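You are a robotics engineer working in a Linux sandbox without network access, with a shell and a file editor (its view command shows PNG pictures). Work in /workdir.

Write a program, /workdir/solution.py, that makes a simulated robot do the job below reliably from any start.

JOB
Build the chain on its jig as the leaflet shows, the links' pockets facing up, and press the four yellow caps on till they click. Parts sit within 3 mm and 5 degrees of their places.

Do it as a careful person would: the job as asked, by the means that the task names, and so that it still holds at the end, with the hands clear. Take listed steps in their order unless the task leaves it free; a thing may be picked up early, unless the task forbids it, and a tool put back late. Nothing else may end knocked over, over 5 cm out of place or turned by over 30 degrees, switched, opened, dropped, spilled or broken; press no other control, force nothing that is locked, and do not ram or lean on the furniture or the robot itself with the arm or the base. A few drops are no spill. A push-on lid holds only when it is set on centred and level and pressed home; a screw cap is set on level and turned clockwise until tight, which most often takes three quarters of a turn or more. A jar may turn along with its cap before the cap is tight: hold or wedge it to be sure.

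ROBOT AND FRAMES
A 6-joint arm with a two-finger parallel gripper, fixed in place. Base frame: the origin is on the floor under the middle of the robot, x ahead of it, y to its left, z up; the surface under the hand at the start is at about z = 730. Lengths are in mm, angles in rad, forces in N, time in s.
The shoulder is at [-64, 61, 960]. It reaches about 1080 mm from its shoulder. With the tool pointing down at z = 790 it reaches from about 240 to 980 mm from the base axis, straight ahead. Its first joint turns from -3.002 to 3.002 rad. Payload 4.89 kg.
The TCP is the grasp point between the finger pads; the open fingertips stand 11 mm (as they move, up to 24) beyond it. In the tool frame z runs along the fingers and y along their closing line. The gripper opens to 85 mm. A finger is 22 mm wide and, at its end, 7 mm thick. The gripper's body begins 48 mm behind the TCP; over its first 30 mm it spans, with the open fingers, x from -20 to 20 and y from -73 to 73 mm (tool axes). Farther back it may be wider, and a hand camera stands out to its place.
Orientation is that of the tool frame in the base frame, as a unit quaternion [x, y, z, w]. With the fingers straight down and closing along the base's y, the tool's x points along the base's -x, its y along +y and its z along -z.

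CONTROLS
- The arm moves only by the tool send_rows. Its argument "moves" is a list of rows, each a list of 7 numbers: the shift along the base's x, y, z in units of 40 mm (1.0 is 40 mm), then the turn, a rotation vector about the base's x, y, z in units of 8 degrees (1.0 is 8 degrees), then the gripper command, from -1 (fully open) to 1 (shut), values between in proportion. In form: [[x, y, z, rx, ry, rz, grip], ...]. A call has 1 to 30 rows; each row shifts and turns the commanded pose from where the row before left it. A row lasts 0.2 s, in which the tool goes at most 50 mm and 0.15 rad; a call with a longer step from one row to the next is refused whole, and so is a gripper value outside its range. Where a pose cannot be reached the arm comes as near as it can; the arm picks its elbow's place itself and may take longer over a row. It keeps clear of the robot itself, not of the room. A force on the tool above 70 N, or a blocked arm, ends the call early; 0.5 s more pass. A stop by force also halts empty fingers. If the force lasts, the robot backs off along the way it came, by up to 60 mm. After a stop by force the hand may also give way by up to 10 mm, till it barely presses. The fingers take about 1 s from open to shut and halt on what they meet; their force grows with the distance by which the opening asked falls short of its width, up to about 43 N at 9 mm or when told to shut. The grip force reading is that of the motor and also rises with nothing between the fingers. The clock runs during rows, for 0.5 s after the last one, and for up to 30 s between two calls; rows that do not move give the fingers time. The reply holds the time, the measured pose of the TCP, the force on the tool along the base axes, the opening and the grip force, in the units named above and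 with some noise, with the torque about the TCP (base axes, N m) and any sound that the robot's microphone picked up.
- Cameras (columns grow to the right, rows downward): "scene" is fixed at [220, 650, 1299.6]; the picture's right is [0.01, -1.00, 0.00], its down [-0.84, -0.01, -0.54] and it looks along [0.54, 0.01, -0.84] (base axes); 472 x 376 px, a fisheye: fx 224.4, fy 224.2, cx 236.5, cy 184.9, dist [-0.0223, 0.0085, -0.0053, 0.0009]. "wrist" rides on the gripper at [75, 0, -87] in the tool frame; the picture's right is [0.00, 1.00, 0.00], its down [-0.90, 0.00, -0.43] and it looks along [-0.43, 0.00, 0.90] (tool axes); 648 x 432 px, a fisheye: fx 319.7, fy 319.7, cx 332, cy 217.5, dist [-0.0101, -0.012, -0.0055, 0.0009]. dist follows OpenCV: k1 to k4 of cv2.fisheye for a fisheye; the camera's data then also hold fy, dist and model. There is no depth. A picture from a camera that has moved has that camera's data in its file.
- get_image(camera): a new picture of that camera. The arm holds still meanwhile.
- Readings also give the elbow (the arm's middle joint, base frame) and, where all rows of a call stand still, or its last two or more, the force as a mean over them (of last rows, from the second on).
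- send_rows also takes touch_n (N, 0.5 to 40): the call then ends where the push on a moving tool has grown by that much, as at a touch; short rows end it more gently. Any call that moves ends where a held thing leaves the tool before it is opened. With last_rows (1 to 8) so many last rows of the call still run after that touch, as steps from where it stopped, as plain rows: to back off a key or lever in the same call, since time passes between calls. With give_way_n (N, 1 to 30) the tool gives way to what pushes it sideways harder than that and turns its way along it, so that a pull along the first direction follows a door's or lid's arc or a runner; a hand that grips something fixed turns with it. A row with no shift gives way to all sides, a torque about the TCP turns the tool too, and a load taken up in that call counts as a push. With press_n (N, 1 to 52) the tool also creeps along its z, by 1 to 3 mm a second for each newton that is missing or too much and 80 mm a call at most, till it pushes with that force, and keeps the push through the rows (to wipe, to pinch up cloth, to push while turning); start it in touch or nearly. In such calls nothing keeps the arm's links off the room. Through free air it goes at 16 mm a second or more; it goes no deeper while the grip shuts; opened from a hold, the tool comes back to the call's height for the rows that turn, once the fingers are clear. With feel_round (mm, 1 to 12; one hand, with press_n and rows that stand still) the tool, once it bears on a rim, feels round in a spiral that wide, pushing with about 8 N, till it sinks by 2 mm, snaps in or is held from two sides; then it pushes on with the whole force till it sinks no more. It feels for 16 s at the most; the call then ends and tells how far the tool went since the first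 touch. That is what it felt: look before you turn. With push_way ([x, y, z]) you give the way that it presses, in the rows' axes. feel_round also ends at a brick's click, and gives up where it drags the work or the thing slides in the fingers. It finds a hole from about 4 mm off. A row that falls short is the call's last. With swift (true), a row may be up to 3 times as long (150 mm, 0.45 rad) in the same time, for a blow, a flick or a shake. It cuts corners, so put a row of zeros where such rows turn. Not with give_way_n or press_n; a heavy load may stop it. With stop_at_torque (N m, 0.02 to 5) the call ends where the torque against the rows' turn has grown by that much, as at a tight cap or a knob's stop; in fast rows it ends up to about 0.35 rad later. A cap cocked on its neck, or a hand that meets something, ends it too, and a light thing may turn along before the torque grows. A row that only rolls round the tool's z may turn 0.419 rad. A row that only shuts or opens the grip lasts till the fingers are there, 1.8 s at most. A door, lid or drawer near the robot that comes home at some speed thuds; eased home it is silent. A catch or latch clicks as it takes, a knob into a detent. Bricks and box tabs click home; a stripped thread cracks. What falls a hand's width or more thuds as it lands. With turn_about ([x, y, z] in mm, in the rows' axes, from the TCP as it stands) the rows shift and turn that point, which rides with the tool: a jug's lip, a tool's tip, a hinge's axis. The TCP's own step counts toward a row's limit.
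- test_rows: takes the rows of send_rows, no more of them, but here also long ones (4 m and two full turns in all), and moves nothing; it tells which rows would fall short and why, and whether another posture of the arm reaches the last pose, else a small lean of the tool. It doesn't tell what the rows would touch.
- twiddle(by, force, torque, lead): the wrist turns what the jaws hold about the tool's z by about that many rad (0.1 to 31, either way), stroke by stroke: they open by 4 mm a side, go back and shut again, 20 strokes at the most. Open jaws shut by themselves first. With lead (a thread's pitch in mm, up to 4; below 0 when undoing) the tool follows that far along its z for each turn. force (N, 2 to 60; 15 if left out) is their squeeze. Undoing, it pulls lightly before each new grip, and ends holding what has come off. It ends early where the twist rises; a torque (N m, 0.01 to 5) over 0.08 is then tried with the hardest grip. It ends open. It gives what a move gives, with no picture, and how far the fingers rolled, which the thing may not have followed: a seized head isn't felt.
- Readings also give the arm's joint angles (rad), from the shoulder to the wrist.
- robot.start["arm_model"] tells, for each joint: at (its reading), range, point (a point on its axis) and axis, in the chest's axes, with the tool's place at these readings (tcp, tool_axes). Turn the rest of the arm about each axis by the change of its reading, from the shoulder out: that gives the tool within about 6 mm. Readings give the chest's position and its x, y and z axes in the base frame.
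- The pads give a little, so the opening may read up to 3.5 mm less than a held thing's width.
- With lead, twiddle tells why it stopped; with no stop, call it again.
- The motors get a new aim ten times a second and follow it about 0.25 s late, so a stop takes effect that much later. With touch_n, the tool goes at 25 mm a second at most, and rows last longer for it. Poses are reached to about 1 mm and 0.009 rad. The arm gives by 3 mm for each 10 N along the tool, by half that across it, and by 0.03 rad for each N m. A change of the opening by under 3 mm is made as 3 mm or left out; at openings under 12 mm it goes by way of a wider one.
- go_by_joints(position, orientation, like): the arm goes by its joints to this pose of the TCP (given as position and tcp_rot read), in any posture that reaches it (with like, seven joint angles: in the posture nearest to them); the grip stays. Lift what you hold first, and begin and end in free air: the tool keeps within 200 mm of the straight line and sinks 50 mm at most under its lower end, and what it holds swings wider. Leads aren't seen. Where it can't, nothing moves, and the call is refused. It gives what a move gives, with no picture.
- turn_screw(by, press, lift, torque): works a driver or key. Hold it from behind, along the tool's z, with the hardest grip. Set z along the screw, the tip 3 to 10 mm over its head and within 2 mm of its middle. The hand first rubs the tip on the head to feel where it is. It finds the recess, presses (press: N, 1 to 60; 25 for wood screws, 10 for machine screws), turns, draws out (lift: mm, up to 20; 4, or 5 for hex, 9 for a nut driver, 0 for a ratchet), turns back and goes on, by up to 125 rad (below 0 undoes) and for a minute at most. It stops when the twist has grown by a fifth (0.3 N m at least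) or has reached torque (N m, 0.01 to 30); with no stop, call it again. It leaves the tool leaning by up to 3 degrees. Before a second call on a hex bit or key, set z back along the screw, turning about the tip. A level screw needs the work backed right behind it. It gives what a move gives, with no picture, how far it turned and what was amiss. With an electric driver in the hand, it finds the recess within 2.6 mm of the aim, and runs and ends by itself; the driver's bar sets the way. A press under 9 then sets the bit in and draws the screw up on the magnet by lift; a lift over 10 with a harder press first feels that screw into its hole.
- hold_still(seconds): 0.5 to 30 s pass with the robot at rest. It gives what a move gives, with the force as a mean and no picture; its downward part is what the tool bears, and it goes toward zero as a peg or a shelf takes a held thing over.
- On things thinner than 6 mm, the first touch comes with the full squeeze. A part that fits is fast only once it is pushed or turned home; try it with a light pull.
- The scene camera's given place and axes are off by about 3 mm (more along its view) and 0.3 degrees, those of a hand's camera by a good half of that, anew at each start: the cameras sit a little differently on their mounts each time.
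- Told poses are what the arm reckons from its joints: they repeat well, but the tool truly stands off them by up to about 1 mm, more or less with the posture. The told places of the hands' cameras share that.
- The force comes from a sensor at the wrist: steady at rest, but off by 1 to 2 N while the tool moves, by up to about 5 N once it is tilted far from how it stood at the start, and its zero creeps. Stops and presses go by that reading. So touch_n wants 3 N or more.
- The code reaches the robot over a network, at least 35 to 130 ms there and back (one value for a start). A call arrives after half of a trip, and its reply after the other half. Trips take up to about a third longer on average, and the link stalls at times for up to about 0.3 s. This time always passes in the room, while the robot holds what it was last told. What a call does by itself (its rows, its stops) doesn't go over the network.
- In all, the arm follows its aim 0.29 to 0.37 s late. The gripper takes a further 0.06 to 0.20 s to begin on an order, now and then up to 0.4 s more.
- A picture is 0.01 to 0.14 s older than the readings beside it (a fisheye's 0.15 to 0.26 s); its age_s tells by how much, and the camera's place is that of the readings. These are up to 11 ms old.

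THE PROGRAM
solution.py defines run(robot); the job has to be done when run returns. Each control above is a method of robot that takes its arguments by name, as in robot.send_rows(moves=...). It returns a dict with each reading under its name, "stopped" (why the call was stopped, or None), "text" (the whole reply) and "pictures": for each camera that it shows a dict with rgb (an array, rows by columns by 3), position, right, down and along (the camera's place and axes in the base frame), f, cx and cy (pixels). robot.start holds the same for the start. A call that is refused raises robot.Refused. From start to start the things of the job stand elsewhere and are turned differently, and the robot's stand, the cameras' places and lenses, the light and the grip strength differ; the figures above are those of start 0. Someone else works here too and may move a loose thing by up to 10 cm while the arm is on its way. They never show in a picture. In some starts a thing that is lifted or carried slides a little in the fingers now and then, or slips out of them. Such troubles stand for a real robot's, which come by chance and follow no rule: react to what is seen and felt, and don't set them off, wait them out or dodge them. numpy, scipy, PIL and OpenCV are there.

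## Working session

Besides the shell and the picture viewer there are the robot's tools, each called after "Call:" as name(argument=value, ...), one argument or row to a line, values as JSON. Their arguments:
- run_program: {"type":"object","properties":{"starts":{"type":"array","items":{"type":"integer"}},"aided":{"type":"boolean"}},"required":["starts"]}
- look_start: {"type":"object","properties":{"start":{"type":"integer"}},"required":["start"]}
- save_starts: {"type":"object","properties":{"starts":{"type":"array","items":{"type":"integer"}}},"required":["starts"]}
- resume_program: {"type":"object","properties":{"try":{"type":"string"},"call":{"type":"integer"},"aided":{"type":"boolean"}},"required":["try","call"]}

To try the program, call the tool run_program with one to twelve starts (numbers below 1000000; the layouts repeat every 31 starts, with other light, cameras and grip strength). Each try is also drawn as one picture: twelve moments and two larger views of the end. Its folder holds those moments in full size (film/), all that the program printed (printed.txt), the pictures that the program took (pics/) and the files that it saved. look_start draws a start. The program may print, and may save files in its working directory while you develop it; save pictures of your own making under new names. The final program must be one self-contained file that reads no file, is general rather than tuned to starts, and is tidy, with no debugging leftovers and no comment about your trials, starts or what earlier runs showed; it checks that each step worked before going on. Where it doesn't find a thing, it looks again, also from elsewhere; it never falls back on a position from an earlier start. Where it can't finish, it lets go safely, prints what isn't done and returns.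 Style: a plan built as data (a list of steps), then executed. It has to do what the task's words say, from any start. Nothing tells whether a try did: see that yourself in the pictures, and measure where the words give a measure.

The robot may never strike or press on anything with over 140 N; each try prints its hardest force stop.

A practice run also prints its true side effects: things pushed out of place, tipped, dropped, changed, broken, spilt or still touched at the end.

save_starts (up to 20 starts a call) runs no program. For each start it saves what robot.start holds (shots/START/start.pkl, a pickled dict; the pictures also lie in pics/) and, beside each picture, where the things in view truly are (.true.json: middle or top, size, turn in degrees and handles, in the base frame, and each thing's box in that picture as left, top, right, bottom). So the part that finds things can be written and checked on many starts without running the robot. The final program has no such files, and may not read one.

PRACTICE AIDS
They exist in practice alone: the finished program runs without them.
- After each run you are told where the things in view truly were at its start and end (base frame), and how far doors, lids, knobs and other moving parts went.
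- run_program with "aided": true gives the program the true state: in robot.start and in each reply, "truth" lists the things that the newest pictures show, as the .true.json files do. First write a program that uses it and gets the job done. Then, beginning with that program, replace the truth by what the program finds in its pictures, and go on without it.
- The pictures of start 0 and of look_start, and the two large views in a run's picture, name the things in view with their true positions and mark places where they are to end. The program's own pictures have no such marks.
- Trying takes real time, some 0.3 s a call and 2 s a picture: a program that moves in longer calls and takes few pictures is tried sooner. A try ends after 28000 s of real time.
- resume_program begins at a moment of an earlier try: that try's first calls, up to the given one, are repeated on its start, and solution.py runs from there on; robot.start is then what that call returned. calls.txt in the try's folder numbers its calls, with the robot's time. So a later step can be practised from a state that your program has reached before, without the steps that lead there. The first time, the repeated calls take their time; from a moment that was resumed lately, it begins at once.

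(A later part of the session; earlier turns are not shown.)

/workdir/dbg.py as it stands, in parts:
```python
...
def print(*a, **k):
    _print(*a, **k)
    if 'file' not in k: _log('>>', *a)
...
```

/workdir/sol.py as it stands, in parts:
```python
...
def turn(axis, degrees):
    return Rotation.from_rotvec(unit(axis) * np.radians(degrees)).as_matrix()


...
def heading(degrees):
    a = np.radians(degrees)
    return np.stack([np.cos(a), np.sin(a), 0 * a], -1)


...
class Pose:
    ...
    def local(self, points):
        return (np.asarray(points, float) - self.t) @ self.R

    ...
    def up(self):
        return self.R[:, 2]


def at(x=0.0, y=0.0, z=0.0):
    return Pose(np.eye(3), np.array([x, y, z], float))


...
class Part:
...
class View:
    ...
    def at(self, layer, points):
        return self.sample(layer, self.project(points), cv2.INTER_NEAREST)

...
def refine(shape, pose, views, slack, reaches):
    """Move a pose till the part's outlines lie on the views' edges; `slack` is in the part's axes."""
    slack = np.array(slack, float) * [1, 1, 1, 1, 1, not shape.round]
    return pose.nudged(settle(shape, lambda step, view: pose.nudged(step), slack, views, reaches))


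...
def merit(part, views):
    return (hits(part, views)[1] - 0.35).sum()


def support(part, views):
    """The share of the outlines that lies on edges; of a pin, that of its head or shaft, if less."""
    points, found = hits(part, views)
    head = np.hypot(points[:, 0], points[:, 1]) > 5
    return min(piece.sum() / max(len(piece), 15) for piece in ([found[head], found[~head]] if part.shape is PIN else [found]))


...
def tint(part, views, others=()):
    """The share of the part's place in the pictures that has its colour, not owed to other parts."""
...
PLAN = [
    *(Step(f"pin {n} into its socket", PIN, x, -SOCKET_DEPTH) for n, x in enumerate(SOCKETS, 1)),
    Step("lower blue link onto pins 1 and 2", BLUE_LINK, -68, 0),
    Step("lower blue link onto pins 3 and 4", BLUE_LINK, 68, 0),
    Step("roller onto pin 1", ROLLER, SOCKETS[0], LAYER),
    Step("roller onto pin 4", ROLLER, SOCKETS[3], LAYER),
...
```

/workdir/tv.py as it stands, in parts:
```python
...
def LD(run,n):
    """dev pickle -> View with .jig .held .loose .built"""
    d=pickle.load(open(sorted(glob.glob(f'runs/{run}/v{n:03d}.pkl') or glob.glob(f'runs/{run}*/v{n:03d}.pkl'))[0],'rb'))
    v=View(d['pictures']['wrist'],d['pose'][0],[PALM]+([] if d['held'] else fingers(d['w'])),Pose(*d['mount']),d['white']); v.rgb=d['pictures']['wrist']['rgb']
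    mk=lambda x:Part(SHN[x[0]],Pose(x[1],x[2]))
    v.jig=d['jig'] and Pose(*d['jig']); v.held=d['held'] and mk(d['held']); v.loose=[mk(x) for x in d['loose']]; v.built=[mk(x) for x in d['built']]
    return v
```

```bash
cd /workdir && cat src/4_arm.py src/5_plan.py
```

```text
# ---------------------------------------------------------------------------------------------
# The arm
# ---------------------------------------------------------------------------------------------

SHOULDER, WRIST_OFFSET, WRIST_LINK, HAND_LENGTH = np.array([60.0, 0.0, 960.0]), 134.0, 100.0, 242.0
REACH, ROLL_LIMIT = 810.0, 168.0
SAFE_Z = TABLE_Z - TABLE + PIN_TOP + 20


class Setback(Exception):
    """Something didn't go as planned; the step can be tried again."""


def wrist_of(position, pointing):
    """The axis of the wrist's middle joint, and the forearm's end as seen from the shoulder."""
    wrist = position - HAND_LENGTH * pointing - SHOULDER
    x, y = wrist[..., 0], wrist[..., 1]
    across = heading(np.degrees(np.arctan2(y, x) + np.arccos(np.minimum(WRIST_OFFSET / np.hypot(x, y), 1))))
    axis = unit(np.cross(pointing, across))
    return axis, wrist - WRIST_LINK * axis - WRIST_OFFSET * across


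def roll_of(pose):
    """The angle of the last joint."""
    axis = wrist_of(pose.t, pose.up)[0] @ pose.R
    return np.degrees(np.arctan2(axis[..., 1], -axis[..., 0]))


def with_roll(position, pointing, roll):
    return Pose(axes_from(pointing, -wrist_of(position, pointing)[0]) @ turn(Z, roll), position)


def reachable(pose):
    forearm = wrist_of(pose.t, pose.up)[1]
    stretch = np.linalg.norm(forearm, axis=-1)
    return (230 < stretch) & (stretch < REACH) & (SHOULDER[2] + forearm[..., 2] > SAFE_Z + 15) & (abs(roll_of(pose)) < ROLL_LIMIT)


def drawn_in(pose):
    """The pose, shifted towards the robot if it is out of reach."""
    forearm = wrist_of(pose.t, pose.up)[1]
    return pose.moved(-unit(forearm * [1, 1, 0]) * max(0.0, 1.05 * (np.linalg.norm(forearm) - REACH)))


def sweep(a, b):
    """Poses from a to b, along which the last joint stays in its range."""
    rolls = roll_of(a), roll_of(b)
    count = 1 + int(max(np.linalg.norm(b.t - a.t) / 38, (angle(a.up, b.up) + np.degrees(np.linalg.norm(spin(a.R, b.R)))) / 14,
                        abs(rolls[1] - rolls[0]) / 7))
    return [with_roll(a.t + (b.t - a.t) * s, unit(a.up + (b.up - a.up) * s), np.interp(s, (0, 1), rolls))
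            for s in np.linspace(0, 1, count + 1)[1:]]


def spin(R_from, R_to):
    return Rotation.from_matrix(R_to @ R_from.T).as_rotvec()


def backed(pose, distance):
    return pose.moved(-distance * pose.up)


def box_corners(boxes):
    return np.concatenate([piece.pose(corners(-piece.half, piece.half)) for piece in boxes])


def gaps(R, places, boxes, obstacles):
    """For boxes that lie along the axes R, put at each place: at least how far they stay from the
    obstacles, by the test of separating axes."""
    theirs = np.array([thing.pose.R.T for thing in obstacles])
    ours = np.broadcast_to(R.T, theirs.shape)
    axes = unit(np.concatenate([theirs, ours, np.cross(theirs[:, :, None], ours[:, None]).reshape(-1, 9, 3)], 1))
    middles = np.einsum("jak,jk->ja", axes, [thing.pose.t for thing in obstacles])
    extents = np.einsum("jak,jk->ja", abs(axes @ theirs.transpose(0, 2, 1)), [thing.half for thing in obstacles])
    offsets = axes @ R @ np.array([piece.pose.t for piece in boxes]).T - middles[..., None]
    extents = abs(axes @ R) @ np.array([piece.half for piece in boxes]).T + extents[..., None]
    apart = abs(np.einsum("jak,nk->nja", axes, np.atleast_2d(places))[..., None] + offsets) - extents
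    return apart.max(2).min((1, 2))


class Arm:
    """Moves the tool and takes pictures. `held` is the part in the fingers, in the tool's frame."""

    def __init__(self, robot):
        self.robot, self.held, self.command, self.clicked = robot, None, -1.0, False
        self.mount, self.white = CAMERA, (0.0, 0.0)
        self._read(robot.start)

    def _read(self, reply):
        self.pose = Pose(Rotation.from_quat(reply["tcp_rot"]).as_matrix(), np.array(reply["position"], float))
        self.opening = float(np.clip(reply["grip_width"], 0, MAX_OPENING))
        self.push, self.stopped = reply["contact_force"][2], reply.get("stopped")
        self.clicked |= any(sound in str(reply.get("heard")) for sound in ("snap", "click"))

    def rows(self, shift=(0, 0, 0), rotation=(0, 0, 0)):
        count = 1 + int(max(np.linalg.norm(shift) / 45, np.linalg.norm(rotation) / 0.14))
        return [[*(np.divide(shift, 40 * count).tolist()), *((np.degrees(rotation) / (8 * count)).tolist()), self.command]] * count

    def send(self, rows, **options):
        """Run rows; gives whether something stopped them."""
        for first in range(0, len(rows), 30):
            try:
                self._read(self.robot.send_rows(moves=rows[first:first + 30], **options))
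            except self.robot.Refused as refusal:
                raise Setback(f"a move was refused: {refusal}") from refusal
            if self.stopped:
                break
        if self.held and self.opening < 0.5 * self.held.shape.half[1:].min():
            name, self.held = self.held.shape.name, None
            raise Setback(f"the {name} slipped out of the fingers")
        return bool(self.stopped)

    def follow(self, poses):
        """Pass through poses in free air."""
        rows = [row for a, b in zip([self.pose] + poses, poses) for row in self.rows(b.t - a.t, spin(a.R, b.R))]
        if self.send(rows + self.rows()):
            raise Setback(f"the arm was stopped: {self.stopped}")

    def align(self, goal):
        """Take out what the last move missed, but for the height; the arm moves in steps of 1 mm and
        half a degree."""
        for _ in range(3):
            rotation = np.radians(np.round(np.degrees(spin(self.pose.R, goal.R)) * 1.3) / 2)
            work = self.held.pose.t if self.held else np.zeros(3)
            shift = np.round(0.85 * (goal(work) - self.pose(work) - np.cross(rotation, self.pose.R @ work))) * [1, 1, 0]
            if not shift.any() and not rotation.any():
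                break
            self.send(self.rows(shift, rotation) + self.rows())

    def advance(self, shift, force):
        """Move straight till the push has grown by a force; gives whether it did."""
        return self.send(self.rows(shift), touch_n=force)

    def tap(self, depth):
        """Go down slowly; gives whether the way was free."""
        before, count = self.push, int(depth / 1.4)
        return not self.send(self.rows(-depth / count * Z) * count, touch_n=8) and self.push < before + 3.5

    def press(self, force, **options):
        self.send(self.rows() * 20, press_n=force, **options)

    def grip(self, opening):
        self.command = float(np.clip(1 - 2 * opening / MAX_OPENING, -1, 1))
        self.send(self.rows() * 2)

    def raised(self, pose):
        """The pose, lifted till the hand and its load clear everything on the board."""
        points = box_corners(fingers(self.opening) + BODY + (self.held.boxes if self.held else []))
        return drawn_in(pose.moved(Z * max(0.0, SAFE_Z - pose(points)[:, 2].min())))

    def look(self):
        picture = self.robot.get_image(camera="wrist")["pictures"]["wrist"]
        return View(picture, self.pose.t, [PALM] + ([] if self.held else fingers(self.opening)), self.mount, self.white)


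# ---------------------------------------------------------------------------------------------
# Choosing how to take hold of a part
# ---------------------------------------------------------------------------------------------

STANDOFF, DRAG = 35.0, 30.0
LEAST_GAP, EASY_GAP, MOST_PITCH, MOST_FALL = 0.3, 1.2, 62.0, 3.0


@dataclass
class Grasp:
    """`held` is the part in the tool's frame. `rest` is the tool's pose for putting the part down
    in a handier way, or None if it can go straight onto the jig."""
    tool: Pose
    held: Part
    width: float
    opening: float
    rest: Pose = None


def closing_frames(part, square_only):
    """The part's pose as the fingers would hold it, each with a closing direction, the width along
    it and a cost. Pads that come at a slant to a link's sides hold it well enough to move it."""
    shape, pose = part.shape, part.pose
    if shape.round:
        width = 2 * np.hypot(*shape.solids[-1][:, :2].T).max()
        ways = [(Pose(pose.R @ turn(Z, a), pose.t), Y, width, 0.0) for a in range(0, 360, 15)]
    else:
        ways = [(Pose(pose.R @ turn(X, slant), pose.t), side * axis, 2 * shape.half @ axis, (slant / 5) ** 2)
                for axis in (Y, Z) for side in (1, -1) for slant in ([0] if square_only else [0, -5, 5, -10, 10, -20, 20])]
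    level = 0.4 if pose.up[2] > 0.7 else 0.2
    return [(pose, pose.R @ axis, width, cost) for pose, axis, width, cost in ways if abs((pose.R @ axis)[2]) < level]


def tool_turns(pose, closing, square_only):
    """Tool axes for a closing direction: square to the part, or else pitched."""
    pointings = [-pose.up] if pose.up[2] > 0.6 else []
    if not square_only:
        down = unit(closing * closing[2] - Z)
        pointings += [turn(closing, pitch) @ down for pitch in np.arange(-60, 61, 7.5)]
    return [axes_from(z, np.cross(closing, z)) for z in pointings]


def grip_places(shape, pose, R, width):
    """Where the TCP may be for tool axes R, with a cost for each place: the pads should cover a
    good length of the part's middle line, near its middle."""
    line, length = (pose.up, shape.half[2] - 1) if shape.round else (pose.R[:, 0], shape.half[0])
    slides = {PIN: (10,), ROLLER: (0,), CAP: (0,)}.get(shape, (0, -16, 16, -32, 32))
    slide, aside, short = np.array(list(product(slides, (0, -4, 4, -8, 8), (2, 3.5, 5, 6, 7, 9))), float).T
    tips = pose.t + slide[:, None] * line + np.c_[aside, 0 * aside, min(shape.half[2], 8) - short] @ R.T
    spine = (pose.t + np.arange(-length, length + 0.1)[:, None] * line - tips[:, None]) @ R
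    depth = -spine[..., 2] * (abs(spine[..., 0]) < 10.5)
    covered = ((0.5 < depth) & (depth < 36)).sum(1)
    cost = 12 / np.maximum(covered, 1) + 3 / np.clip(depth.max(1), 0.5, 6) + 0.1 * short + 0.04 * abs(aside) + 0.03 * abs(slide)
    centred = (abs(aside) <= 4) & (short <= 5) & ((slide == 0) | (shape is PIN))
    good = covered >= 5
    return (tips - fingertip(width) * R[:, 2])[good], cost[good], centred[good]


def ways_down(shape, R_held, t_held, width):
    """Level attitudes of the tool in which a held part would rest, each with its cost and its height
    over the floor. t_held may list several places of the part in the hand."""
    hand = box_corners(fingers(width) + BODY)
    for up in (X, -X, Y, -Y, Z, -Z):
        R = axes_from(R_held @ up, X).T
        _, turns, tilt = rest_of(shape, Pose(R @ R_held, np.zeros(3)))
        pitch = angle(R[:, 2], -Z)
        if tilt < 10 and pitch < MOST_PITCH:
            height = -(t_held @ R[2] + (shape.corners @ (R @ R_held)[2]).min())
            fall = np.maximum(0.0, EASY_GAP - (hand @ R[2]).min() - height)
            yield R, np.where(fall < MOST_FALL, 10 * turns + (pitch / 45) ** 2 + 0.3 * fall, np.inf), height + fall


def way_is_clear(tool, hand, obstacles):
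    return (all(reachable(backed(tool, d)) for d in (0, STANDOFF))
            and gaps(tool.R, [backed(tool, d).t for d in np.linspace(0, STANDOFF, 4)], hand, obstacles).min() > LEAST_GAP - 0.1)


def free_place(held, width, R, height, jig, floors, things):
    """The tool's pose for putting a held part down where the board has room, or None. With the
    fingers closing along the arm, the part can be taken again at any pitch."""
    spots = jig(sheet_of_points((-320, 80), (320, 200), 20.0).reshape(-1, 3) + Z * BOARD)
    spots = spots[np.linalg.norm((spots - SHOULDER)[:, :2], axis=1) < 860]
    room = gaps(np.eye(3), spots + 8 * Z, [box((0, 0, 0), (0, 0, 0))], things)
    hand, options = fingers(width) + fingers(width + 14) + BODY, []
    for spot, yaw in product(spots[np.argsort(-room)[:12]], range(0, 360, 20)):
        tool = Pose(turn(Z, yaw) @ R, spot + Z * height - (turn(Z, yaw) @ R @ held.pose.t) * [1, 1, 0])
        if way_is_clear(tool, hand, floors + things):
            part = tool * held.pose
            gap = min(gaps(tool.R, tool.t, hand, things)[0], gaps(part.R, part.t, [Box(at(), held.shape.half)], things)[0])
            options.append((min(gap, 25) - abs(abs(roll_of(tool)) - 90) / 6, gap, tool))
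    _, gap, tool = max(options, key=lambda option: option[0], default=(0, 0, None))
    return tool if gap > 4 else None


def plan_grasp(part, jig, floors, things):
    """A grasp square to the part if there is one; else the one that lets it be put down best."""
    shape = part.shape
    near = [thing for thing in things if np.linalg.norm(thing.pose.t - part.pose.t) < 250 + thing.half.max()]
    for square_only in (True, False):
        options = []
        for (pose, closing, width, slant_cost), extra in product(closing_frames(part, square_only), (14, 7)):
            hand = fingers(width) + fingers(width + extra) + BODY
            for R in tool_turns(pose, closing, square_only):
                places, cost, centred = grip_places(shape, pose, R, width)
                headroom = gaps(R, places, hand, floors)
                cost += 0.7 * (headroom < EASY_GAP)
                fine = (headroom > LEAST_GAP) & (gaps(R, places, BODY, part.boxes) > 3)
                fine &= (centred if square_only else True) & reachable(backed(Pose(R, places), STANDOFF))
                if not fine.any():
                    continue
                places, cost = places[fine], cost[fine]
                gap = gaps(R, places, hand, near)
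                cost = np.where(gap > 2, cost + 4 / np.clip(gap, 2, 12), np.inf) + (extra < 10) * 0.5 + slant_cost
                cost += (angle(R[:, 2], -Z) / 45) ** 2 + abs(roll_of(Pose(R, places[0]))) / 400
                R_held, t_held = R.T @ pose.R, (pose.t - places) @ R
                for R_down, more, height in [(None, 0.0, cost)] if square_only else ways_down(shape, R_held, t_held, width):
                    i = np.argmin(cost + more)
                    grasp = Grasp(Pose(R, places[i]), Part(shape, Pose(R_held, t_held[i])), width, width + extra)
                    options.append(((cost + more)[i], grasp, hand, R_down, height[i]))
        for cost, grasp, hand, R_down, height in sorted(options, key=lambda option: option[0]):
            if np.isfinite(cost) and way_is_clear(grasp.tool, hand, floors + near):
                grasp.rest = None if square_only else free_place(grasp.held, grasp.width, R_down, height, jig, floors, things)
                if square_only or grasp.rest:
                    return grasp
    return None


def plan_drag(part, floors, things):
    """For a part that the fingers can't get round: the tool's pose with the shut fingertips on top of
    it, and the shift that gives it the most room. None if it can't be dragged."""
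    body, hand = part.boxes[-1], fingers(0) + BODY
    top = body.pose.t + Z * (body.half / np.maximum(abs(body.pose.R[2]), 1e-6)).min()
    walls = [thing for thing in floors + things if box_corners([thing])[:, 2].max() > box_corners([body])[:, 2].min() + 3]
    options = []
    for way in heading(np.arange(0, 360, 15)):
        path = np.linspace(0, DRAG, 6)[:, None] * way
        room = gaps(part.pose.R, part.pose.t + path, Part(part.shape, at()).boxes, walls)
        if room.min() < min(room[0], 1) - 0.5 or room[-1] < room[0] + 3:
            continue
        for ahead, yaw in product((-4, 0, 4, 8), range(0, 360, 30)):
            tool = Pose(axes_from(-Z, heading(bearing(way) + yaw)), top + ahead * way + fingertip(0) * Z)
            gap = gaps(tool.R, tool.t + path, hand, walls).min()
            if gap > 1.5 and reachable(backed(tool, STANDOFF)) and reachable(tool.moved(path[-1])):
                options.append((min(room[-1], DRAG) + min(gap, 4) - 0.7 * ahead - abs(roll_of(tool)) / 90, tool, path[-1]))
    return max(options, key=lambda option: option[0])[1:] if options else None
```

```bash
cd /workdir && cat src/6_job.py
```

```text
# ---------------------------------------------------------------------------------------------
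# The job
# ---------------------------------------------------------------------------------------------

@dataclass(frozen=True)
class Step:
    """Put a part on the jig with its middle at x and its underside at this height."""
    title: str
    shape: Shape
    x: float
    height: float

    @property
    def pose(self):
        return at(self.x, 0, self.height + self.shape.half[2])

    @property
    def entry(self):
        """How far over its place the part meets its socket or pins."""
        return (0 if self.shape is PIN else PIN_TOP) - self.height

    def covers(self, other):
        return self.height > other.height and abs(self.x - other.x) < self.shape.half[0] + other.shape.half[0]


PLAN = [
    *(Step(f"pin {n} into its socket", PIN, x, -SOCKET_DEPTH) for n, x in enumerate(SOCKETS, 1)),
    Step("lower blue link onto pins 1 and 2", BLUE_LINK, -68, 0),
    Step("lower blue link onto pins 3 and 4", BLUE_LINK, 68, 0),
    Step("roller onto pin 1", ROLLER, SOCKETS[0], LAYER),
    Step("roller onto pin 4", ROLLER, SOCKETS[3], LAYER),
    Step("red link onto pins 2 and 3", RED_LINK, 0, LAYER),
    Step("upper blue link onto pins 1 and 2", BLUE_LINK, -68, 2 * LAYER),
    Step("upper blue link onto pins 3 and 4", BLUE_LINK, 68, 2 * LAYER),
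    *(Step(f"cap onto pin {n}", CAP, x, 3 * LAYER) for n, x in enumerate(SOCKETS, 1)),
]

# Places of the camera over the board for a survey, and for a wider one when a part is missing.
SURVEY = [(-260, 20), (0, 20), (260, 20)]
WIDE_SURVEY = [(-380, 130), (-380, -170), (0, -170), (380, -170), (380, 130), (0, 70)]
SEARCH_AREA = (-620, -340), (620, 370)
# Shifts at which a part feels for its place, round by round.
TAP_ROUNDS = [[], 1.6 * heading(np.arange(0, 360, 60)), [*1.6 * heading(np.arange(30, 360, 60)), *3 * heading(np.arange(0, 360, 36))]]
HOVER = 5.0
TRIES, SEARCHES = 30, 4


class Builder:
    """Carries out the plan. `built` lists the steps that are done, `loose` the parts that lie about."""

    def __init__(self, robot):
        self.arm = Arm(robot)
        self.jig = self.work = None
        self.loose, self.built, self.clicked = [], [], set()
        self.surveys = self.vain_searches = 0

    def remaining(self):
        return [step for step in PLAN if step not in self.built]

    def target(self, step):
        return Part(step.shape, self.jig * step.pose)

    def parts(self, but=None):
        return [part for part in self.loose if part is not but] + [self.target(step) for step in self.built]

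    def on_the_jig(self, part):
        return (floor_under(self.jig.local(part.pose(part.shape.corners))) >= 0).any()

    # ----- getting about -----

    def on_board(self, boxes):
        return [Box(self.jig * piece.pose, piece.half) for piece in boxes]

    def obstacles(self, but=None):
        """The floors, and everything that stands on them."""
        return self.on_board(FLOORS + TRAYS), self.on_board(FIXTURES) + [piece for part in self.parts(but) for piece in part.boxes]

    def ground(self):
        return Ground(self.jig, FLOORS + [Box(step.pose, step.shape.half) for step in self.built if step.shape is not PIN])

    def near_leaflet(self, pose):
        return self.jig is not None and gaps(pose.R, pose.t, fingers(MAX_OPENING) + BODY, self.on_board([LEAFLET]))[0] < 10

    def go_above(self, goal):
        """Up and across at a safe height; by way of the jig if the leaflet is in the way."""
        arm = self.arm
        start, end = arm.raised(arm.pose), arm.raised(goal)
        way = [arm.raised(pose) for pose in sweep(start, end)]
        if any(self.near_leaflet(pose) for pose in way[1:-1]):
            hub = with_roll(self.jig((0, 0, 110)), -Z, (roll_of(start) + roll_of(end)) / 2)
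            way = [arm.raised(pose) for pose in sweep(start, hub) + sweep(hub, end)]
        arm.follow(([start] * 2 if np.linalg.norm(start.t - arm.pose.t) > 5 else []) + way)

    def come_down(self, goal):
        """From above, feeling for anything in the way."""
        if self.arm.advance(goal.t - self.arm.pose.t, 8):
            raise Setback("the hand met something on its way down")
        self.arm.align(goal)

    def look_from(self, pose):
        self.go_above(pose)
        return self.arm.look()

    def overview(self, x, y):
        R = self.jig.R @ turn(X, -12) @ axes_from(-Z, -Y)
        return self.look_from(Pose(R, self.jig((x, y, 335)) - R @ CAMERA.t))

    def close_views(self, part):
        """Two pictures of a part, from left and right; a lying roller or cap is seen from both ends."""
        centre, options = part.pose.t, []
        along = 0 if abs(part.pose.up[2]) > 0.5 else {ROLLER: 1, CAP: 1, PIN: -1}.get(part.shape, 0)
        for lean, roll in product((0, 0.2, 0.4, 0.7), range(-150, 151, 30)):
            R = with_roll(centre, unit(lean * unit((centre - SHOULDER) * [1, 1, 0]) - Z), roll).R
            poses = [Pose(R, centre - R @ (20, y, 112)) for y in (65, -65)]
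            cost = 10 * lean + abs(roll - roll_of(self.arm.pose)) / 90 - 5 * along * abs(R[:, 1] @ part.pose.up)
            options.append((cost + 100 * sum(not reachable(pose) or self.near_leaflet(pose) for pose in poses), poses))
        poses = min(options, key=lambda option: option[0])[1]
        return [self.look_from(pose) for pose in sorted(poses, key=lambda pose: np.linalg.norm(pose.t - self.arm.pose.t))]

    # ----- finding things -----

    def find_the_jig(self):
        """Sweep the table for the jig, then measure it closely and calibrate the camera on it."""
        arm = self.arm
        arm.grip(MAX_OPENING)
        height = max(arm.pose.t[2], TABLE_Z + 350)
        arm.follow([drawn_in(Pose(arm.pose.R, np.r_[arm.pose.t[:2], height]))])
        ahead = bearing(arm.pose.t - SHOULDER)
        for radius, swing in product((600, 480, 720), (0, 30, -30, 60, -60)):
            self.jig = None
            self.jig = find_jig(self.look_from(with_roll(np.r_[(SHOULDER + radius * heading(ahead + swing))[:2], height], -Z, 0)))
            self.jig = self.jig and find_jig(self.overview(0, 0))
            if not self.jig:
                continue
            level = [Pose(self.jig.R @ axes_from(-Z, x), self.jig((0, 0, 90))) for x in (X, -X, -Y)]
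            self.work, opposite = sorted(level[:2], key=lambda pose: abs(roll_of(pose)))
            views = [self.look_from(pose) for pose in (opposite * at(x=-30), level[2] * at(x=-40), self.work * at(x=-70), self.work * at(x=20))]
            self.jig, arm.mount, arm.white = calibrate(self.jig, views)
            return
        raise Setback("the jig is nowhere to be seen")

    def survey(self, spots):
        """List the loose parts anew. No two surveys are made from quite the same places."""
        self.surveys += 1
        dx, dy, _ = 25 * heading(137 * self.surveys)
        views, self.loose = [self.overview(x + dx, y + dy) for x, y in spots], []
        for colour in ("blue", "red", "yellow"):
            self.loose += find_parts(colour, views, self.ground(), *SEARCH_AREA, self.parts())
        if sockets := [self.target(step).pose for step in self.remaining() if step.shape is PIN]:
            holders = [self.jig * at(x, y, BOARD + PIN.half[2]) for x, y in HOLDERS]
            self.loose += find_pins(views, self.ground(), *SEARCH_AREA, self.parts(), holders + sockets, len(sockets))

    def measure(self, part):
        """Look closely where a loose part should be, and list what is there in its stead. Gives the
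        part as it lies now, or None."""
        views, place = self.close_views(part), self.jig.local(part.pose.t)
        self.loose.remove(part)
        ground, others = self.ground(), self.parts()
        if part.shape is PIN:
            found = find_pins(views, ground, place - 75, place + 75, others, [part.pose] if part.pose.up[2] > 0.9 else [], 1)[:1]
        elif not (found := find_parts(part.shape.colour, views, ground, place - 75, place + 75, others)):
            fit = fit_part([part.shape], part.pose.t, bearing(part.pose.R[:, 0]), views, ground, others)
            found = [fit] if fit else []
        self.loose += found
        alike = [other for other in found if other.shape is part.shape]
        return min(alike, key=lambda other: np.linalg.norm(other.pose.t - part.pose.t), default=None)

    def sightings(self, shape):
        """The loose parts of a shape, each freshly measured: what has fallen on the jig first, then
        what lies ready and near. When these run out or one has gone, the table is surveyed again."""
        def bother(part):
            return not self.on_the_jig(part), rest_of(shape, part.pose)[1], np.linalg.norm(part.pose.t - self.jig.t)

        for spots in (None, SURVEY, WIDE_SURVEY):
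            if spots:
                self.survey(spots)
            for part in sorted((part for part in self.loose if part.shape is shape), key=bother):
                if found := self.measure(part):
                    yield found
                elif not spots:
                    break

    # ----- handling -----

    def pick(self, part, grasp):
        arm, name, ready = self.arm, part.shape.name, backed(grasp.tool, STANDOFF)
        self.go_above(ready)
        arm.grip(grasp.opening)
        self.come_down(ready)
        if arm.advance(grasp.tool.t - arm.pose.t, 6) and np.linalg.norm(grasp.tool.t - arm.pose.t) > 3:
            raise Setback(f"the fingers met something on their way to the {name}")
        centre = arm.pose.local(part.pose.t) * [1, 0, 1]
        arm.grip(0)
        if not -3 < arm.opening - grasp.width < 4.5:
            arm.grip(max(grasp.opening, arm.opening + 4))
            raise Setback(f"the fingers missed the {name}")
        self.loose.remove(part)
        arm.held = Part(part.shape, Pose(grasp.held.pose.R, centre))

    def let_go(self):
        arm = self.arm
        part, arm.held = Part(arm.held.shape, arm.pose * arm.held.pose), None
        arm.grip(arm.opening + 14)
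        arm.follow([backed(arm.pose, STANDOFF)])
        return part

    def put_down(self, rest):
        self.go_above(rest)
        self.arm.advance(rest.t - self.arm.pose.t, 4)
        self.loose.append(self.let_go())

    def set_aside(self):
        """Put the held part down on the board, wherever there is room."""
        held, width = self.arm.held, self.arm.opening
        ways = sorted(ways_down(held.shape, held.pose.R, held.pose.t, width), key=lambda way: way[1])
        rests = (free_place(held, width, R, height, self.jig, *self.obstacles()) for R, _, height in ways)
        self.put_down(next(filter(None, rests), Pose(self.work.R, self.jig((0, 130, BOARD + fingertip(0))))))

    def drag(self, part, tool, shift):
        arm = self.arm
        if self.touch(tool):
            arm.send(arm.rows(shift / 10) * 10 + arm.rows(), press_n=6)
            part.pose = part.pose.moved(0.7 * shift)
        arm.follow([backed(arm.pose, STANDOFF)])

    def touch(self, tool):
        """Set the shut fingertips on something; gives whether they met it."""
        self.go_above(tool)
        self.arm.grip(0)
        self.come_down(backed(tool, 12))
        return self.arm.advance(-15 * Z, 4)

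    def inspect(self):
        """Measure how the part sits in the fingers. It may have slid or swung between the pads, but
        the picture has to show that clearly."""
        arm, shape, was = self.arm, self.arm.held.shape, self.arm.held.pose
        view = arm.look()

        def credit(part):
            now = view.tool.inverse() * part.pose
            return agreement(part, view) - min(abs(now.t - was.t) @ (0.07, 0, 0.012) + 0.03 * angle(now.up, was.up), 0.25)

        starts = [at(x, 0, z) * was * Pose(turn(Y, pitch), np.zeros(3)) for x, z, pitch in product((0, -6, 6), (0, 5, 10), (0, -10, 10))]
        fits = [refine(shape, view.tool * was, [view], (1.0, 0.6, 0.6, 0.3, 0.5, 0.5), (4, 2, 2))]
        fits += [refine(shape, view.tool * at(z=z) * was, [view], (0.5, 0.6, 3, 0.3, 1, 0.5), (6, 4, 2, 2)) for z in range(0, 16, 3)]
        fits += [refine(shape, view.tool * start, [view], (2, 0.6, 3, 0.3, 5, 0.5), (6, 4, 2, 2)) for start in starts]
        best = max((Part(shape, pose) for pose in fits), key=credit)
        if agreement(best, view) < 0.45:
            raise Setback(f"the {shape.name} can't be made out in the fingers")
        arm.held = Part(shape, view.tool.inverse() * best.pose)
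        if angle(arm.held.pose.up, -Z) > 15:
            raise Setback(f"the {shape.name} has swung in the fingers")

    def seating(self, target):
        """The tool's pose that puts the held part at a target pose."""
        held = self.arm.held
        R = shortest_turn(self.work.R @ held.pose.up, Z) @ self.work.R
        if not held.shape.round:
            length = R @ held.pose.R[:, 0]
            R = shortest_turn(length, target.R[:, 0] * np.sign(length @ target.R[:, 0])) @ R
        return Pose(R, target.t - R @ held.pose.t)

    def height_over(self, target):
        return (self.arm.pose * self.arm.held.pose).t[2] - target.t[2]

    def enters(self, hover, stay):
        """Whether the held part, lowered from a pose, goes in freely. If so, it may stay there."""
        arm = self.arm
        arm.align(hover)
        free = arm.tap(arm.pose.t[2] - hover.t[2] + 2 * HOVER)
        if not (free and stay):
            arm.follow([arm.pose.moved(Z * (hover.t[2] - arm.pose.t[2]))])
        return free

    def insert(self, step):
        """Lower the held part into its place. If it stands on a rim, look at it again, feel all round
        and aim amid the spots that are free. If it binds further down, push with a yielding hand."""
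        arm, target = self.arm, self.target(step).pose
        beside = target.moved(np.copysign(75, self.jig.local(arm.pose.t)[1] + 50) * self.jig.R[:, 1])
        for shifts in TAP_ROUNDS:
            self.go_above(self.seating(beside))
            self.inspect()
            hover = self.seating(target).moved((step.entry + HOVER) * Z)
            self.go_above(hover)
            if arm.advance(hover.t - arm.pose.t, 6):
                continue
            free = [shift for shift in shifts if self.enters(hover.moved(shift), stay=False)]
            if self.enters(hover.moved(np.mean(free or [0 * X], 0)), stay=True):
                arm.advance(-(self.height_over(target) + 3) * Z, 6)
                if self.height_over(target) > 2.5:
                    arm.press(12, give_way_n=2)
                return
        raise Setback(f"the {step.shape.name} does not go into its place")

    def press_on(self, step):
        """Press a cap till it clicks: in the grip if it is held, and then with the shut fingertips."""
        arm = self.arm
        if arm.held:
            arm.press(35)
            self.let_go()
        top = Pose(self.work.R, self.target(step).pose((0, 0, CAP.half[2] + fingertip(0))))
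        for force in (42, 52):
            if arm.clicked:
                break
            if self.touch(top):
                arm.press(force)
            arm.follow([backed(arm.pose, 50)])
        if arm.clicked:
            self.clicked.add(step)

    # ----- checking -----

    def in_place(self, step, views):
        target = self.target(step).pose
        part = Part(step.shape, refine(step.shape, target, views, (1.5, 1.5, 0.5, 1, 1, 1), (4, 2, 2)))
        upturned = Part(step.shape, part.pose * Pose(turn(X, 180), np.zeros(3)))
        pocket_up = step.shape.round or merit(part, views) > merit(upturned, views)
        return np.linalg.norm(part.pose.t - target.t) < 3 and shown(part, views) and pocket_up

    def review(self):
        """Look the jig over, and strike off a step whose part should be on top but isn't there. A cap
        that has clicked stays: pulling it would lift the whole chain."""
        self.arm.grip(MAX_OPENING)
        view = self.look_from(Pose(self.jig.R @ axes_from(-Z, -Y), self.jig((0, 10, 115))))
        for step in self.built:
            if any(other.covers(step) for other in self.built) or self.in_place(step, [view]):
                continue
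            if not self.in_place(step, self.close_views(self.target(step))) and step not in self.clicked:
                self.built.remove(step)
                raise Setback(f"the {step.shape.name} is not in its place ({step.title})")

    # ----- the plan -----

    def free_the_hand(self):
        arm = self.arm
        if arm.held:
            self.set_aside()
        arm.follow([arm.raised(arm.pose)])
        arm.grip(MAX_OPENING)

    def take(self, part):
        """Pick up a part so that it can go onto the jig, or else bring it into a handier place. Gives
        whether there was a way to."""
        floors, things = self.obstacles(but=part)
        if grasp := plan_grasp(part, self.jig, floors, things):
            self.pick(part, grasp)
            if grasp.rest:
                self.put_down(grasp.rest)
        elif move := plan_drag(part, floors, things):
            self.drag(part, *move)
        return bool(grasp or move)

    def fetch(self, shape):
        if not any(self.take(part) for part in self.sightings(shape)):
            self.vain_searches += 1
            raise Setback(f"no {shape.name} can be seen and reached")

    def unhook(self, part):
        """A link that is stuck well down its pins is pushed on; anything else is lifted off them."""
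        top = part.pose((0, 0, part.shape.half[2]))
        if not part.shape.round and angle(part.pose.up, Z) < 10 and self.jig.local(top)[2] < PIN_TOP + 6:
            if self.touch(Pose(self.work.R, top + fingertip(0) * Z)):
                self.arm.press(25)
        else:
            self.loose.append(part)
            self.take(part)
        raise Setback(f"the {part.shape.name} was caught on the pins")

    def finish(self, step):
        """Leave a part that has reached its place, and check it."""
        if step.shape is CAP:
            self.press_on(step)
        elif self.arm.held:
            self.let_go()
        self.built.append(step)
        self.vain_searches = 0
        self.free_the_hand()
        self.review()

    def work_on(self, step):
        """Do a step, or else prepare it: clear the jig, or make the step's part ready."""
        later = {other.shape for other in self.remaining()} - {step.shape}
        strays = [part for part in self.loose if part.shape in later and self.on_the_jig(part)]
        self.fetch(strays[0].shape if strays else step.shape)
        if strays or not self.arm.held:
            self.free_the_hand()
            return
        self.arm.clicked = False
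        self.insert(step)
        self.finish(step)

    def take_stock(self, step):
        """See whether the step's part has landed on its pins, what still stands and what lies about."""
        self.free_the_hand()
        self.arm.clicked = False
        target = self.target(step)
        views = self.close_views(target)
        if self.in_place(step, views):
            self.finish(step)
        elif step.shape is not PIN and (part := find_hanging(step.shape, target.pose, step.entry, views)):
            self.unhook(part)
        else:
            self.review()
        self.survey(SURVEY)

    def build(self):
        """Always take up the first step that isn't done; after a setback, take stock first."""
        self.find_the_jig()
        tries, action = Counter(), self.work_on
        while self.remaining():
            step = self.remaining()[0]
            tries[step] += 1
            if tries[step] > TRIES or self.vain_searches >= SEARCHES:
                raise Setback(f"too many tries at: {step.title}")
            try:
                action(step)
                action = self.work_on
            except (Setback, ValueError, IndexError, cv2.error) as trouble:
                print(f"{step.title}: {trouble}")
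                action = self.take_stock


def run(robot):
    builder = Builder(robot)
    try:
        builder.build()
    except Setback as setback:
        print(f"Stopped: {setback}")
    finally:
        with suppress(Setback):
            builder.free_the_hand()
    for step in PLAN:
        if step not in builder.built:
            print(f"Not done: {step.title}")
        elif step.shape is CAP and step not in builder.clicked:
            print(f"Pressed, but no click was heard: {step.title}")
```

```bash
cd /workdir && cat t_hang.py tv.py t_crop.py lg.sh; ls runs/016_start5 | head -20; ./lg.sh 016_start5 'v052' 25 25
```

```text
from tv import *
import re,time
ims=[]
cases=[('016_start24',60,7),('016_start5',52,5),('016_start6',118,8),('016_start6',121,8)]
for run in sorted(glob.glob('runs/016_*')):
    run=run[5:]; L=open(f'runs/{run}/log.txt').read().split('\n'); title=None
    for i,l in enumerate(L):
        if 'work_on' in l: title=l.split('===== ')[1].split(' real')[0]
        if l.startswith('  = in_place') and ' n2 ' in l and 'pin' not in l.split()[3]:
            n=int(L[i-3].split('v')[-1]); name=' '.join(l.split()[3:]).split(' n2')[0]
            k=[j for j,s in enumerate(PLAN) if s.title==title and f"{s.shape.name}{s.x:.0f}"==name]
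            if k and (run,n,k[0]) not in cases: cases.append((run,n,k[0]))
for run,n,k in cases:
    vs=[LD(run,n),LD(run,n+1)]; st=PLAN[k]; t0=time.time()
    p=find_hanging(st.shape,vs[0].jig*st.pose,st.entry,vs)
    print(run,n,st.title,p and (vs[0].jig.local(p.pose.t).round(1),round(angle(p.pose.up,Z)),round(support(p,vs),2)),round(time.time()-t0,1))
    if p:
        if len(ims)<8: ims+=[draw(v,st.shape,p.pose,K=2,half=100,edges=False) for v in vs]
        things=[Box(vs[0].jig*b.pose,b.half) for b in FIXTURES]+[b for q in vs[0].built+vs[0].loose for b in q.boxes]
        g=plan_grasp(p,vs[0].jig,[Box(vs[0].jig*b.pose,b.half) for b in FLOORS+TRAYS],things)
        print('    grasp',g and (vs[0].jig.local(g.tool.t).round(1),(vs[0].jig.R.T@g.tool.up).round(2),g.rest is not None))
sheet(ims,4,None)
from sol import *
import pickle,glob,json
def LV(f,mount=CAMERA,white=(0,0),hand=None):
    d=pickle.load(open(f,'rb')); v=View(d['pictures']['wrist'],d['pose'][0],fingers(d.get('w',85))+[PALM] if hand is None else hand,mount,white); v.rgb=d['pictures']['wrist']['rgb']; return v
def draw(v,shape,pose,K=4,half=None,edges=True,covers=(),text=''):
    uv=v.project(pose(shape.corners)); o=np.round((uv.min(0)+uv.max(0))/2); h=half or int(np.ptp(uv,axis=0).max()/2+10)
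    im=cv2.getRectSubPix(np.ascontiguousarray(v.rgb[:,:,::-1]),(2*h+1,2*h+1),(float(o[0]),float(o[1]))); im=(255*(im/255.)**.7).astype(np.uint8)
    im=cv2.resize(im,None,fx=K,fy=K,interpolation=cv2.INTER_CUBIC)
    P,n,off,st=edges_of(shape,pose,v,2.0); e=v.project(pose(P))+n*off[:,None]
    for q,ee,s in zip(v.project(pose(P)),e,st):
        cv2.circle(im,tuple(np.round((q-o+h+.5)*K-.5).astype(int).tolist()),1,(0,255,0) if s==s else (128,128,128),-1)
        if edges and s>0.05: cv2.circle(im,tuple(np.round((ee-o+h+.5)*K-.5).astype(int).tolist()),1,(255,0,255),-1)
    cv2.putText(im,text,(2,12),0,0.45,(255,255,255),1)
    return im
def sheet(ims,nc,size,name='pics/a.png'):
    ims=[cv2.resize(i,(size,size),interpolation=cv2.INTER_AREA) if size else i for i in ims]
    while len(ims)%nc: ims.append(ims[0]*0)
    cv2.imwrite(name,np.vstack([np.hstack(ims[i:i+nc]) for i in range(0,len(ims),nc)]))
SHN={s.name:s for s in (BLUE_LINK,RED_LINK,ROLLER,CAP,PIN)}
def LD(run,n):
    """dev pickle -> View with .jig .held .loose .built"""
    d=pickle.load(open(sorted(glob.glob(f'runs/{run}/v{n:03d}.pkl') or glob.glob(f'runs/{run}*/v{n:03d}.pkl'))[0],'rb'))
    v=View(d['pictures']['wrist'],d['pose'][0],[PALM]+([] if d['held'] else fingers(d['w'])),Pose(*d['mount']),d['white']); v.rgb=d['pictures']['wrist']['rgb']
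    mk=lambda x:Part(SHN[x[0]],Pose(x[1],x[2]))
    v.jig=d['jig'] and Pose(*d['jig']); v.held=d['held'] and mk(d['held']); v.loose=[mk(x) for x in d['loose']]; v.built=[mk(x) for x in d['built']]
    return v
from tv import *
import sys
# t_crop.py ncol half K  run:n:x:y:z ...   crop round a jig-frame point
nc,h,K=int(sys.argv[1]),int(sys.argv[2]),float(sys.argv[3]); ims=[]
for a in sys.argv[4:]:
    run,n,x,y,z=a.split(':'); v=LD(run,int(n)); o=v.project(v.jig((float(x),float(y),float(z))))
    im=cv2.getRectSubPix(np.ascontiguousarray(v.rgb[:,:,::-1]),(2*h+1,2*h+1),(float(o[0]),float(o[1])))
    im=cv2.resize((255*(im/255.)**.7).astype(np.uint8),None,fx=K,fy=K,interpolation=cv2.INTER_CUBIC); cv2.putText(im,f"{run[4:]} {n}",(2,12),0,0.45,(255,255,255),1); ims.append(im)
sheet(ims,nc,None)
#!/bin/bash
# lg.sh RUN 'pattern' before after [nth] : compact log excerpt
n=$(grep -n "$2" runs/$1/log.txt | sed -n "${5:-1}p" | cut -d: -f1)
sed -n "$((n-$3>0?n-$3:1)),$((n+$4))p" runs/$1/log.txt | sed 's/mean force.*\] *//; s/stopped in row [0-9]*: //; s/  */ /g; s/{.touch_n.: /t/; s/}//' | cut -c1-${W:-170}
calls.txt
film
film.png
log.txt
pics
printed.txt
solution.py
v001.pkl
v002.pkl
v003.pkl
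v004.pkl
v005.pkl
v006.pkl
v007.pkl
v008.pkl
v009.pkl
v010.pkl
v011.pkl
v012.pkl
v013.pkl
 c228 pic v049
 = measure True blue link[140.3 100.3 -16. ]T0
 pick pitch 0 roll -75 open 46 tool [140.3 100.3 1.2] held [-0. 0. 17.2] pitch 0.0 roll 0.0 rest None
 c229 t462 n29 d[-63.3 25.9 -8.8] -> [139.1 100. 88.1] w84.8 F[0.3, 0.4, 0.0] 
 c230 t464 n2 d[0. 0. 0.] -> [139.2 100. 88.1] w46.0 F[0.0, 0.3, 0.3] 
 c231 t466 n2 d[ 1. -0.5 -52. ] t8 -> [140.5 99.6 36.4] w46.0 F[-0.8, 0.3, -0.1] 
 c232 t468 n2 d[0. 1. 0.] -> [140.4 100.6 36.6] w46.0 F[-0.8, -0.3, -0.2] 
 c233 t470 n1 d[ -0.3 -0.1 -35.5] t6 -> [140.3 100.6 1.1] w46.0 F[-1.0, 0.2, -0.2] 
 c234 t472 n2 d[0. 0. 0.] -> [140.3 100.6 1.1] w31.6 F[-0.8, -0.2, 0.0] 
 = pick [ 0.2 0. 17.1] pitch 0.0 roll 0.0
 c235 t478 n27 d[-66.7 33.3 100.9] -> [ 70.1 76.7 101.4] w31.6 F[-0.4, 0.1, -1.4] 
 c236 pic v050
 = inspect sup 0.79 [-0.1 0.2 17.4] pitch 0.6 roll 0.0 
 c237 t480 n3 d[-53.5 -52.8 0.9] -> [ 69.2 1.7 103. ] w31.6 F[0.2, 1.0, -1.7] 
 DROP blue link[69.2 1.9 85.6]T0
 c238 t482 n2 d[0. 0. 0.] -> [ 69.2 1.9 103. ] w52.0 F[-0.3, 1.2, -0.7] 
 c239 t484 n2 d[0. 0. 0.] -> [ 69.1 1.9 103. ] w0.0 F[0.1, 0.7, -0.8] 
>> lower blue link onto pins 3 and 4: injected drop
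 c240 t485 n2 d[0. 0. 0.] -> [ 69.2 1.9 103. ] w0.0 F[0.0, 1.0, -0.9] 
 c241 t487 n2 d[0. 0. 0.] -> [ 69.2 1.9 103. ] w85.2 F[0.0, 1.2, -0.4] 
 c242 t489 n2 d[0. 0. 0.] -> [ 69.2 1.9 103. ] w85.2 F[-0.4, 0.8, -0.7] 
 c243 t492 n14 d[-43.1 54.7 12. ] -> [ 0.3 10.4 114.6] w85.2 F[-0.4, 0.4, -0.8] 
 c244 pic v051
 = in_place False pin34 n1 off [-0.2 0.6 0. ] sup 0.16 tint 0.00
 c245 t494 n4 d[ 1.4 35.1 21.9] -> [-23.4 35.4 136.2] w85.2 F[0.3, 0.4, -1.4] 
 c246 pic v052
 c247 t496 n5 d[ 65.2 -112.1 0.3] -> [102.5 2.4 137. ] w85.2 F[-0.5, 0.5, -0.3] 
 c248 pic v053
 = in_place False pin34 n2 off [0.1 0.1 0.1] sup 0.17 tint 0.00
>> lower blue link onto pins 3 and 4: the pin is not in its place (pin 3 into its socket)
 c249 t497 n2 d[0. 0. 0.] -> [102.4 2.5 136.9] w85.2 F[-0.3, 1.0, -0.5] 
 c250 t499 n2 d[0. 0. 0.] -> [102.5 2.5 137. ] w85.2 F[-0.5, 0.8, -0.4] 
 c251 t500 n2 d[0. 0. 0.] -> [102.5 2.5 137. ] w85.2 F[-0.3, 0.9, -0.1] 
 c252 t501 n4 d[-67.1 77.8 -22. ] -> [ -0.4 10.4 114.9] w85.2 F[0.0, 0.0, -0.4] 
 c253 pic v054
 = in_place False pin102 n1 off [0.3 0.8 0. ] sup 0.10 tint 0.00
 c254 t503 n4 d[ 55.9 -12.4 21.6] -> [ 48.6 40.7 136.2] w85.2 F[0.4, 0.5, -0.1] 
 c255 pic v055
 c256 t505 n5 d[ 54.4 -117.1 0.3] -> [169.7 -3.4 136.8] w85.2 F[-0.9, 0.4, -0.1] 
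 c257 pic v056
 = in_place False pin102 n2 off [0.1 0.6 0.2] sup 0.26 tint 0.00
>> pin 3 into its socket: the pin is not in its place (pin 4 into its socket)
 c258 t507 n2 d[0. 0. 0.] -> [169.6 -3.3 136.8] w85.2 F[-1.0, 0.5, -0.4] 
 c259 t508 n2 d[0. 0. 0.] -> [169.6 -3.3 136.8] w85.2 F[-0.7, 0.2, -0.4] 
 c260 t509 n2 d[0. 0. 0.] -> [169.6 -3.3 136.8] w85.2 F[-1.0, -0.1, -0.3] 
 c261 t511 n6 d[-110.4 129.4 -21.8] -> [ -0.8 10.3 114.3] w85.2 F[-0.8, 0.8, 0.1] 
 c262 pic v057
 = in_place True blue link-68 n1 off [-0.1 0.8 -0.5] sup 0.79 tint 0.96
 c263 t513 n4 d[ 2.3 34.4 22.2] -> [-23.4 35.9 136.8] w85.2 F[-0.5, 0.1, -0.4] 
 c264 pic v058
 c265 t515 n5 d[ 64.9 -112.4 -0.3] -> [102.5 2.1 136.5] w85.2 F[-0.5, 0.3, -1.3] 
```

```bash
cd /workdir && python3 t_crop.py 3 110 2 016_start5:51:68:0:50 016_start5:52:68:0:50 016_start5:53:68:0:50 016_start5:54:68:0:50 016_start5:55:68:0:50 016_start5:56:68:0:50
```

```text
(no output)
```

View /workdir/pics/a.png

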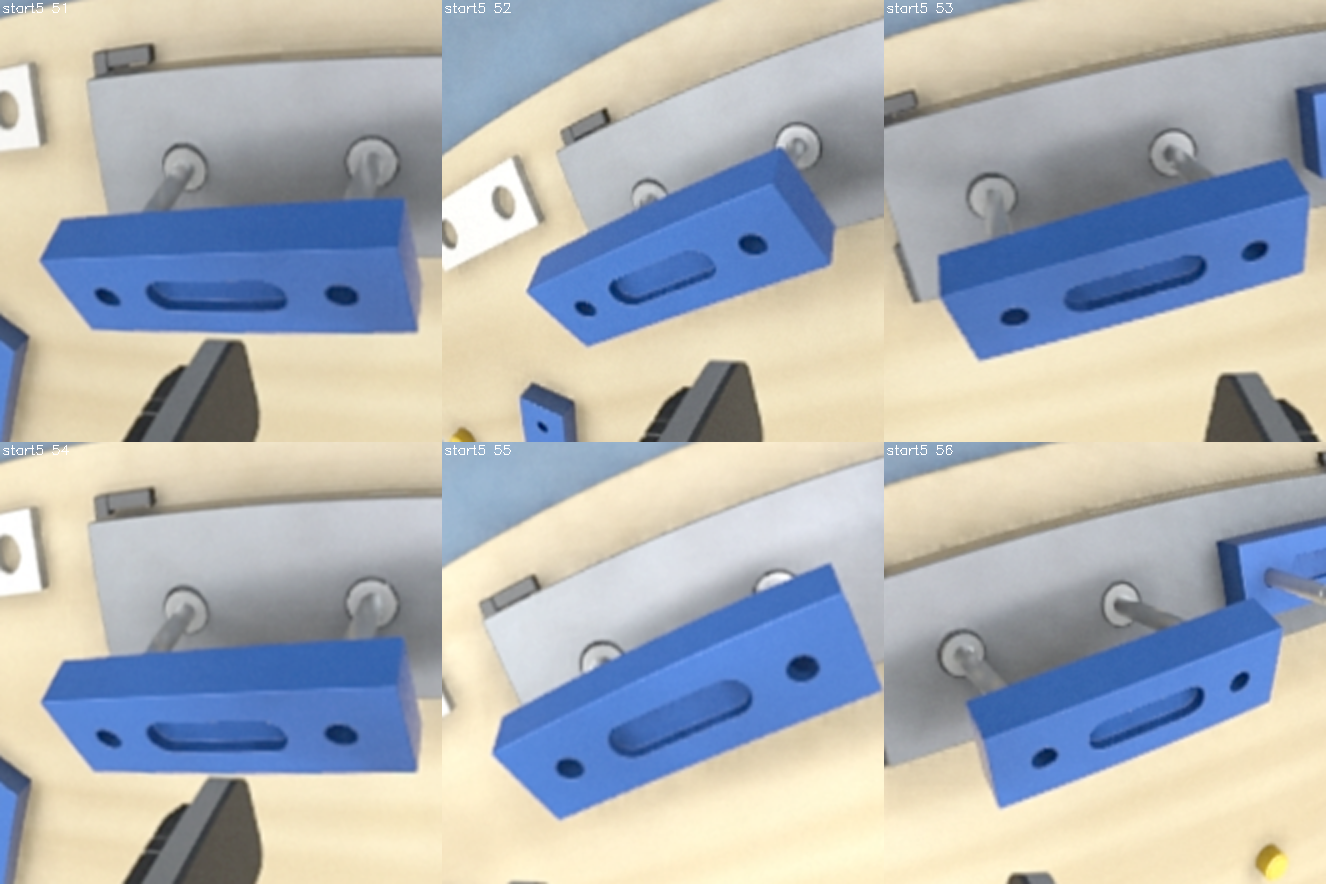

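```bash
cd /workdir && cat > t_hang2.py <<'EOF'
from tv import *
import time
vs=[LD('016_start5',n) for n in (52,53)]; st=PLAN[5]; place=vs[0].jig*st.pose; j=vs[0].jig; shape=st.shape
res=[]
for way,tilt,dz in product(range(0,360,45),(15,30,45),(0,-6)):
    pose=place*at(z=st.entry-8+dz)*Pose(turn(heading(way),tilt),np.zeros(3))*at(z=8)
    p=Part(shape,refine(shape,pose,vs,(5,5,5,10,10,10),(12,8,5,3,2)))
    res.append((merit(p,vs),support(p,vs),tint(p,vs),way,tilt,dz,j.local(p.pose.t).round(1),(p.pose.up@j.R).round(2)))
for r in sorted(res,key=lambda r:-r[0])[:8]: print(*[round(x,2) if isinstance(x,float) else x for x in r])
print(j.local([656,465,828]))
EOF
python3 t_hang2.py
```

```text
224.65 0.87 1.0 180 30 0 [64.8  9.1 61.9] [0.02 0.4  0.92]
224.46 0.87 1.0 180 45 0 [64.8  9.1 61.9] [0.02 0.4  0.92]
212.28 0.84 1.0 180 45 -6 [64.8  9.2 61.9] [0.02 0.42 0.91]
-39.73 0.26 0.91 180 30 -6 [64.8  4.1 64.4] [0.03 0.53 0.85]
-44.07 0.25 0.91 180 15 0 [64.8  5.  63.1] [0.03 0.31 0.95]
-52.53 0.17 0.76 90 45 -6 [72.7  0.9 62.1] [0.72 0.04 0.69]
-53.06 0.23 0.9 225 30 0 [65.8  6.4 56.1] [-0.18  0.34  0.92]
-53.4 0.23 0.83 135 15 -6 [64.5  3.3 59.8] [0.1  0.28 0.95]
[64.75515838  8.85793426 61.94571911]
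```

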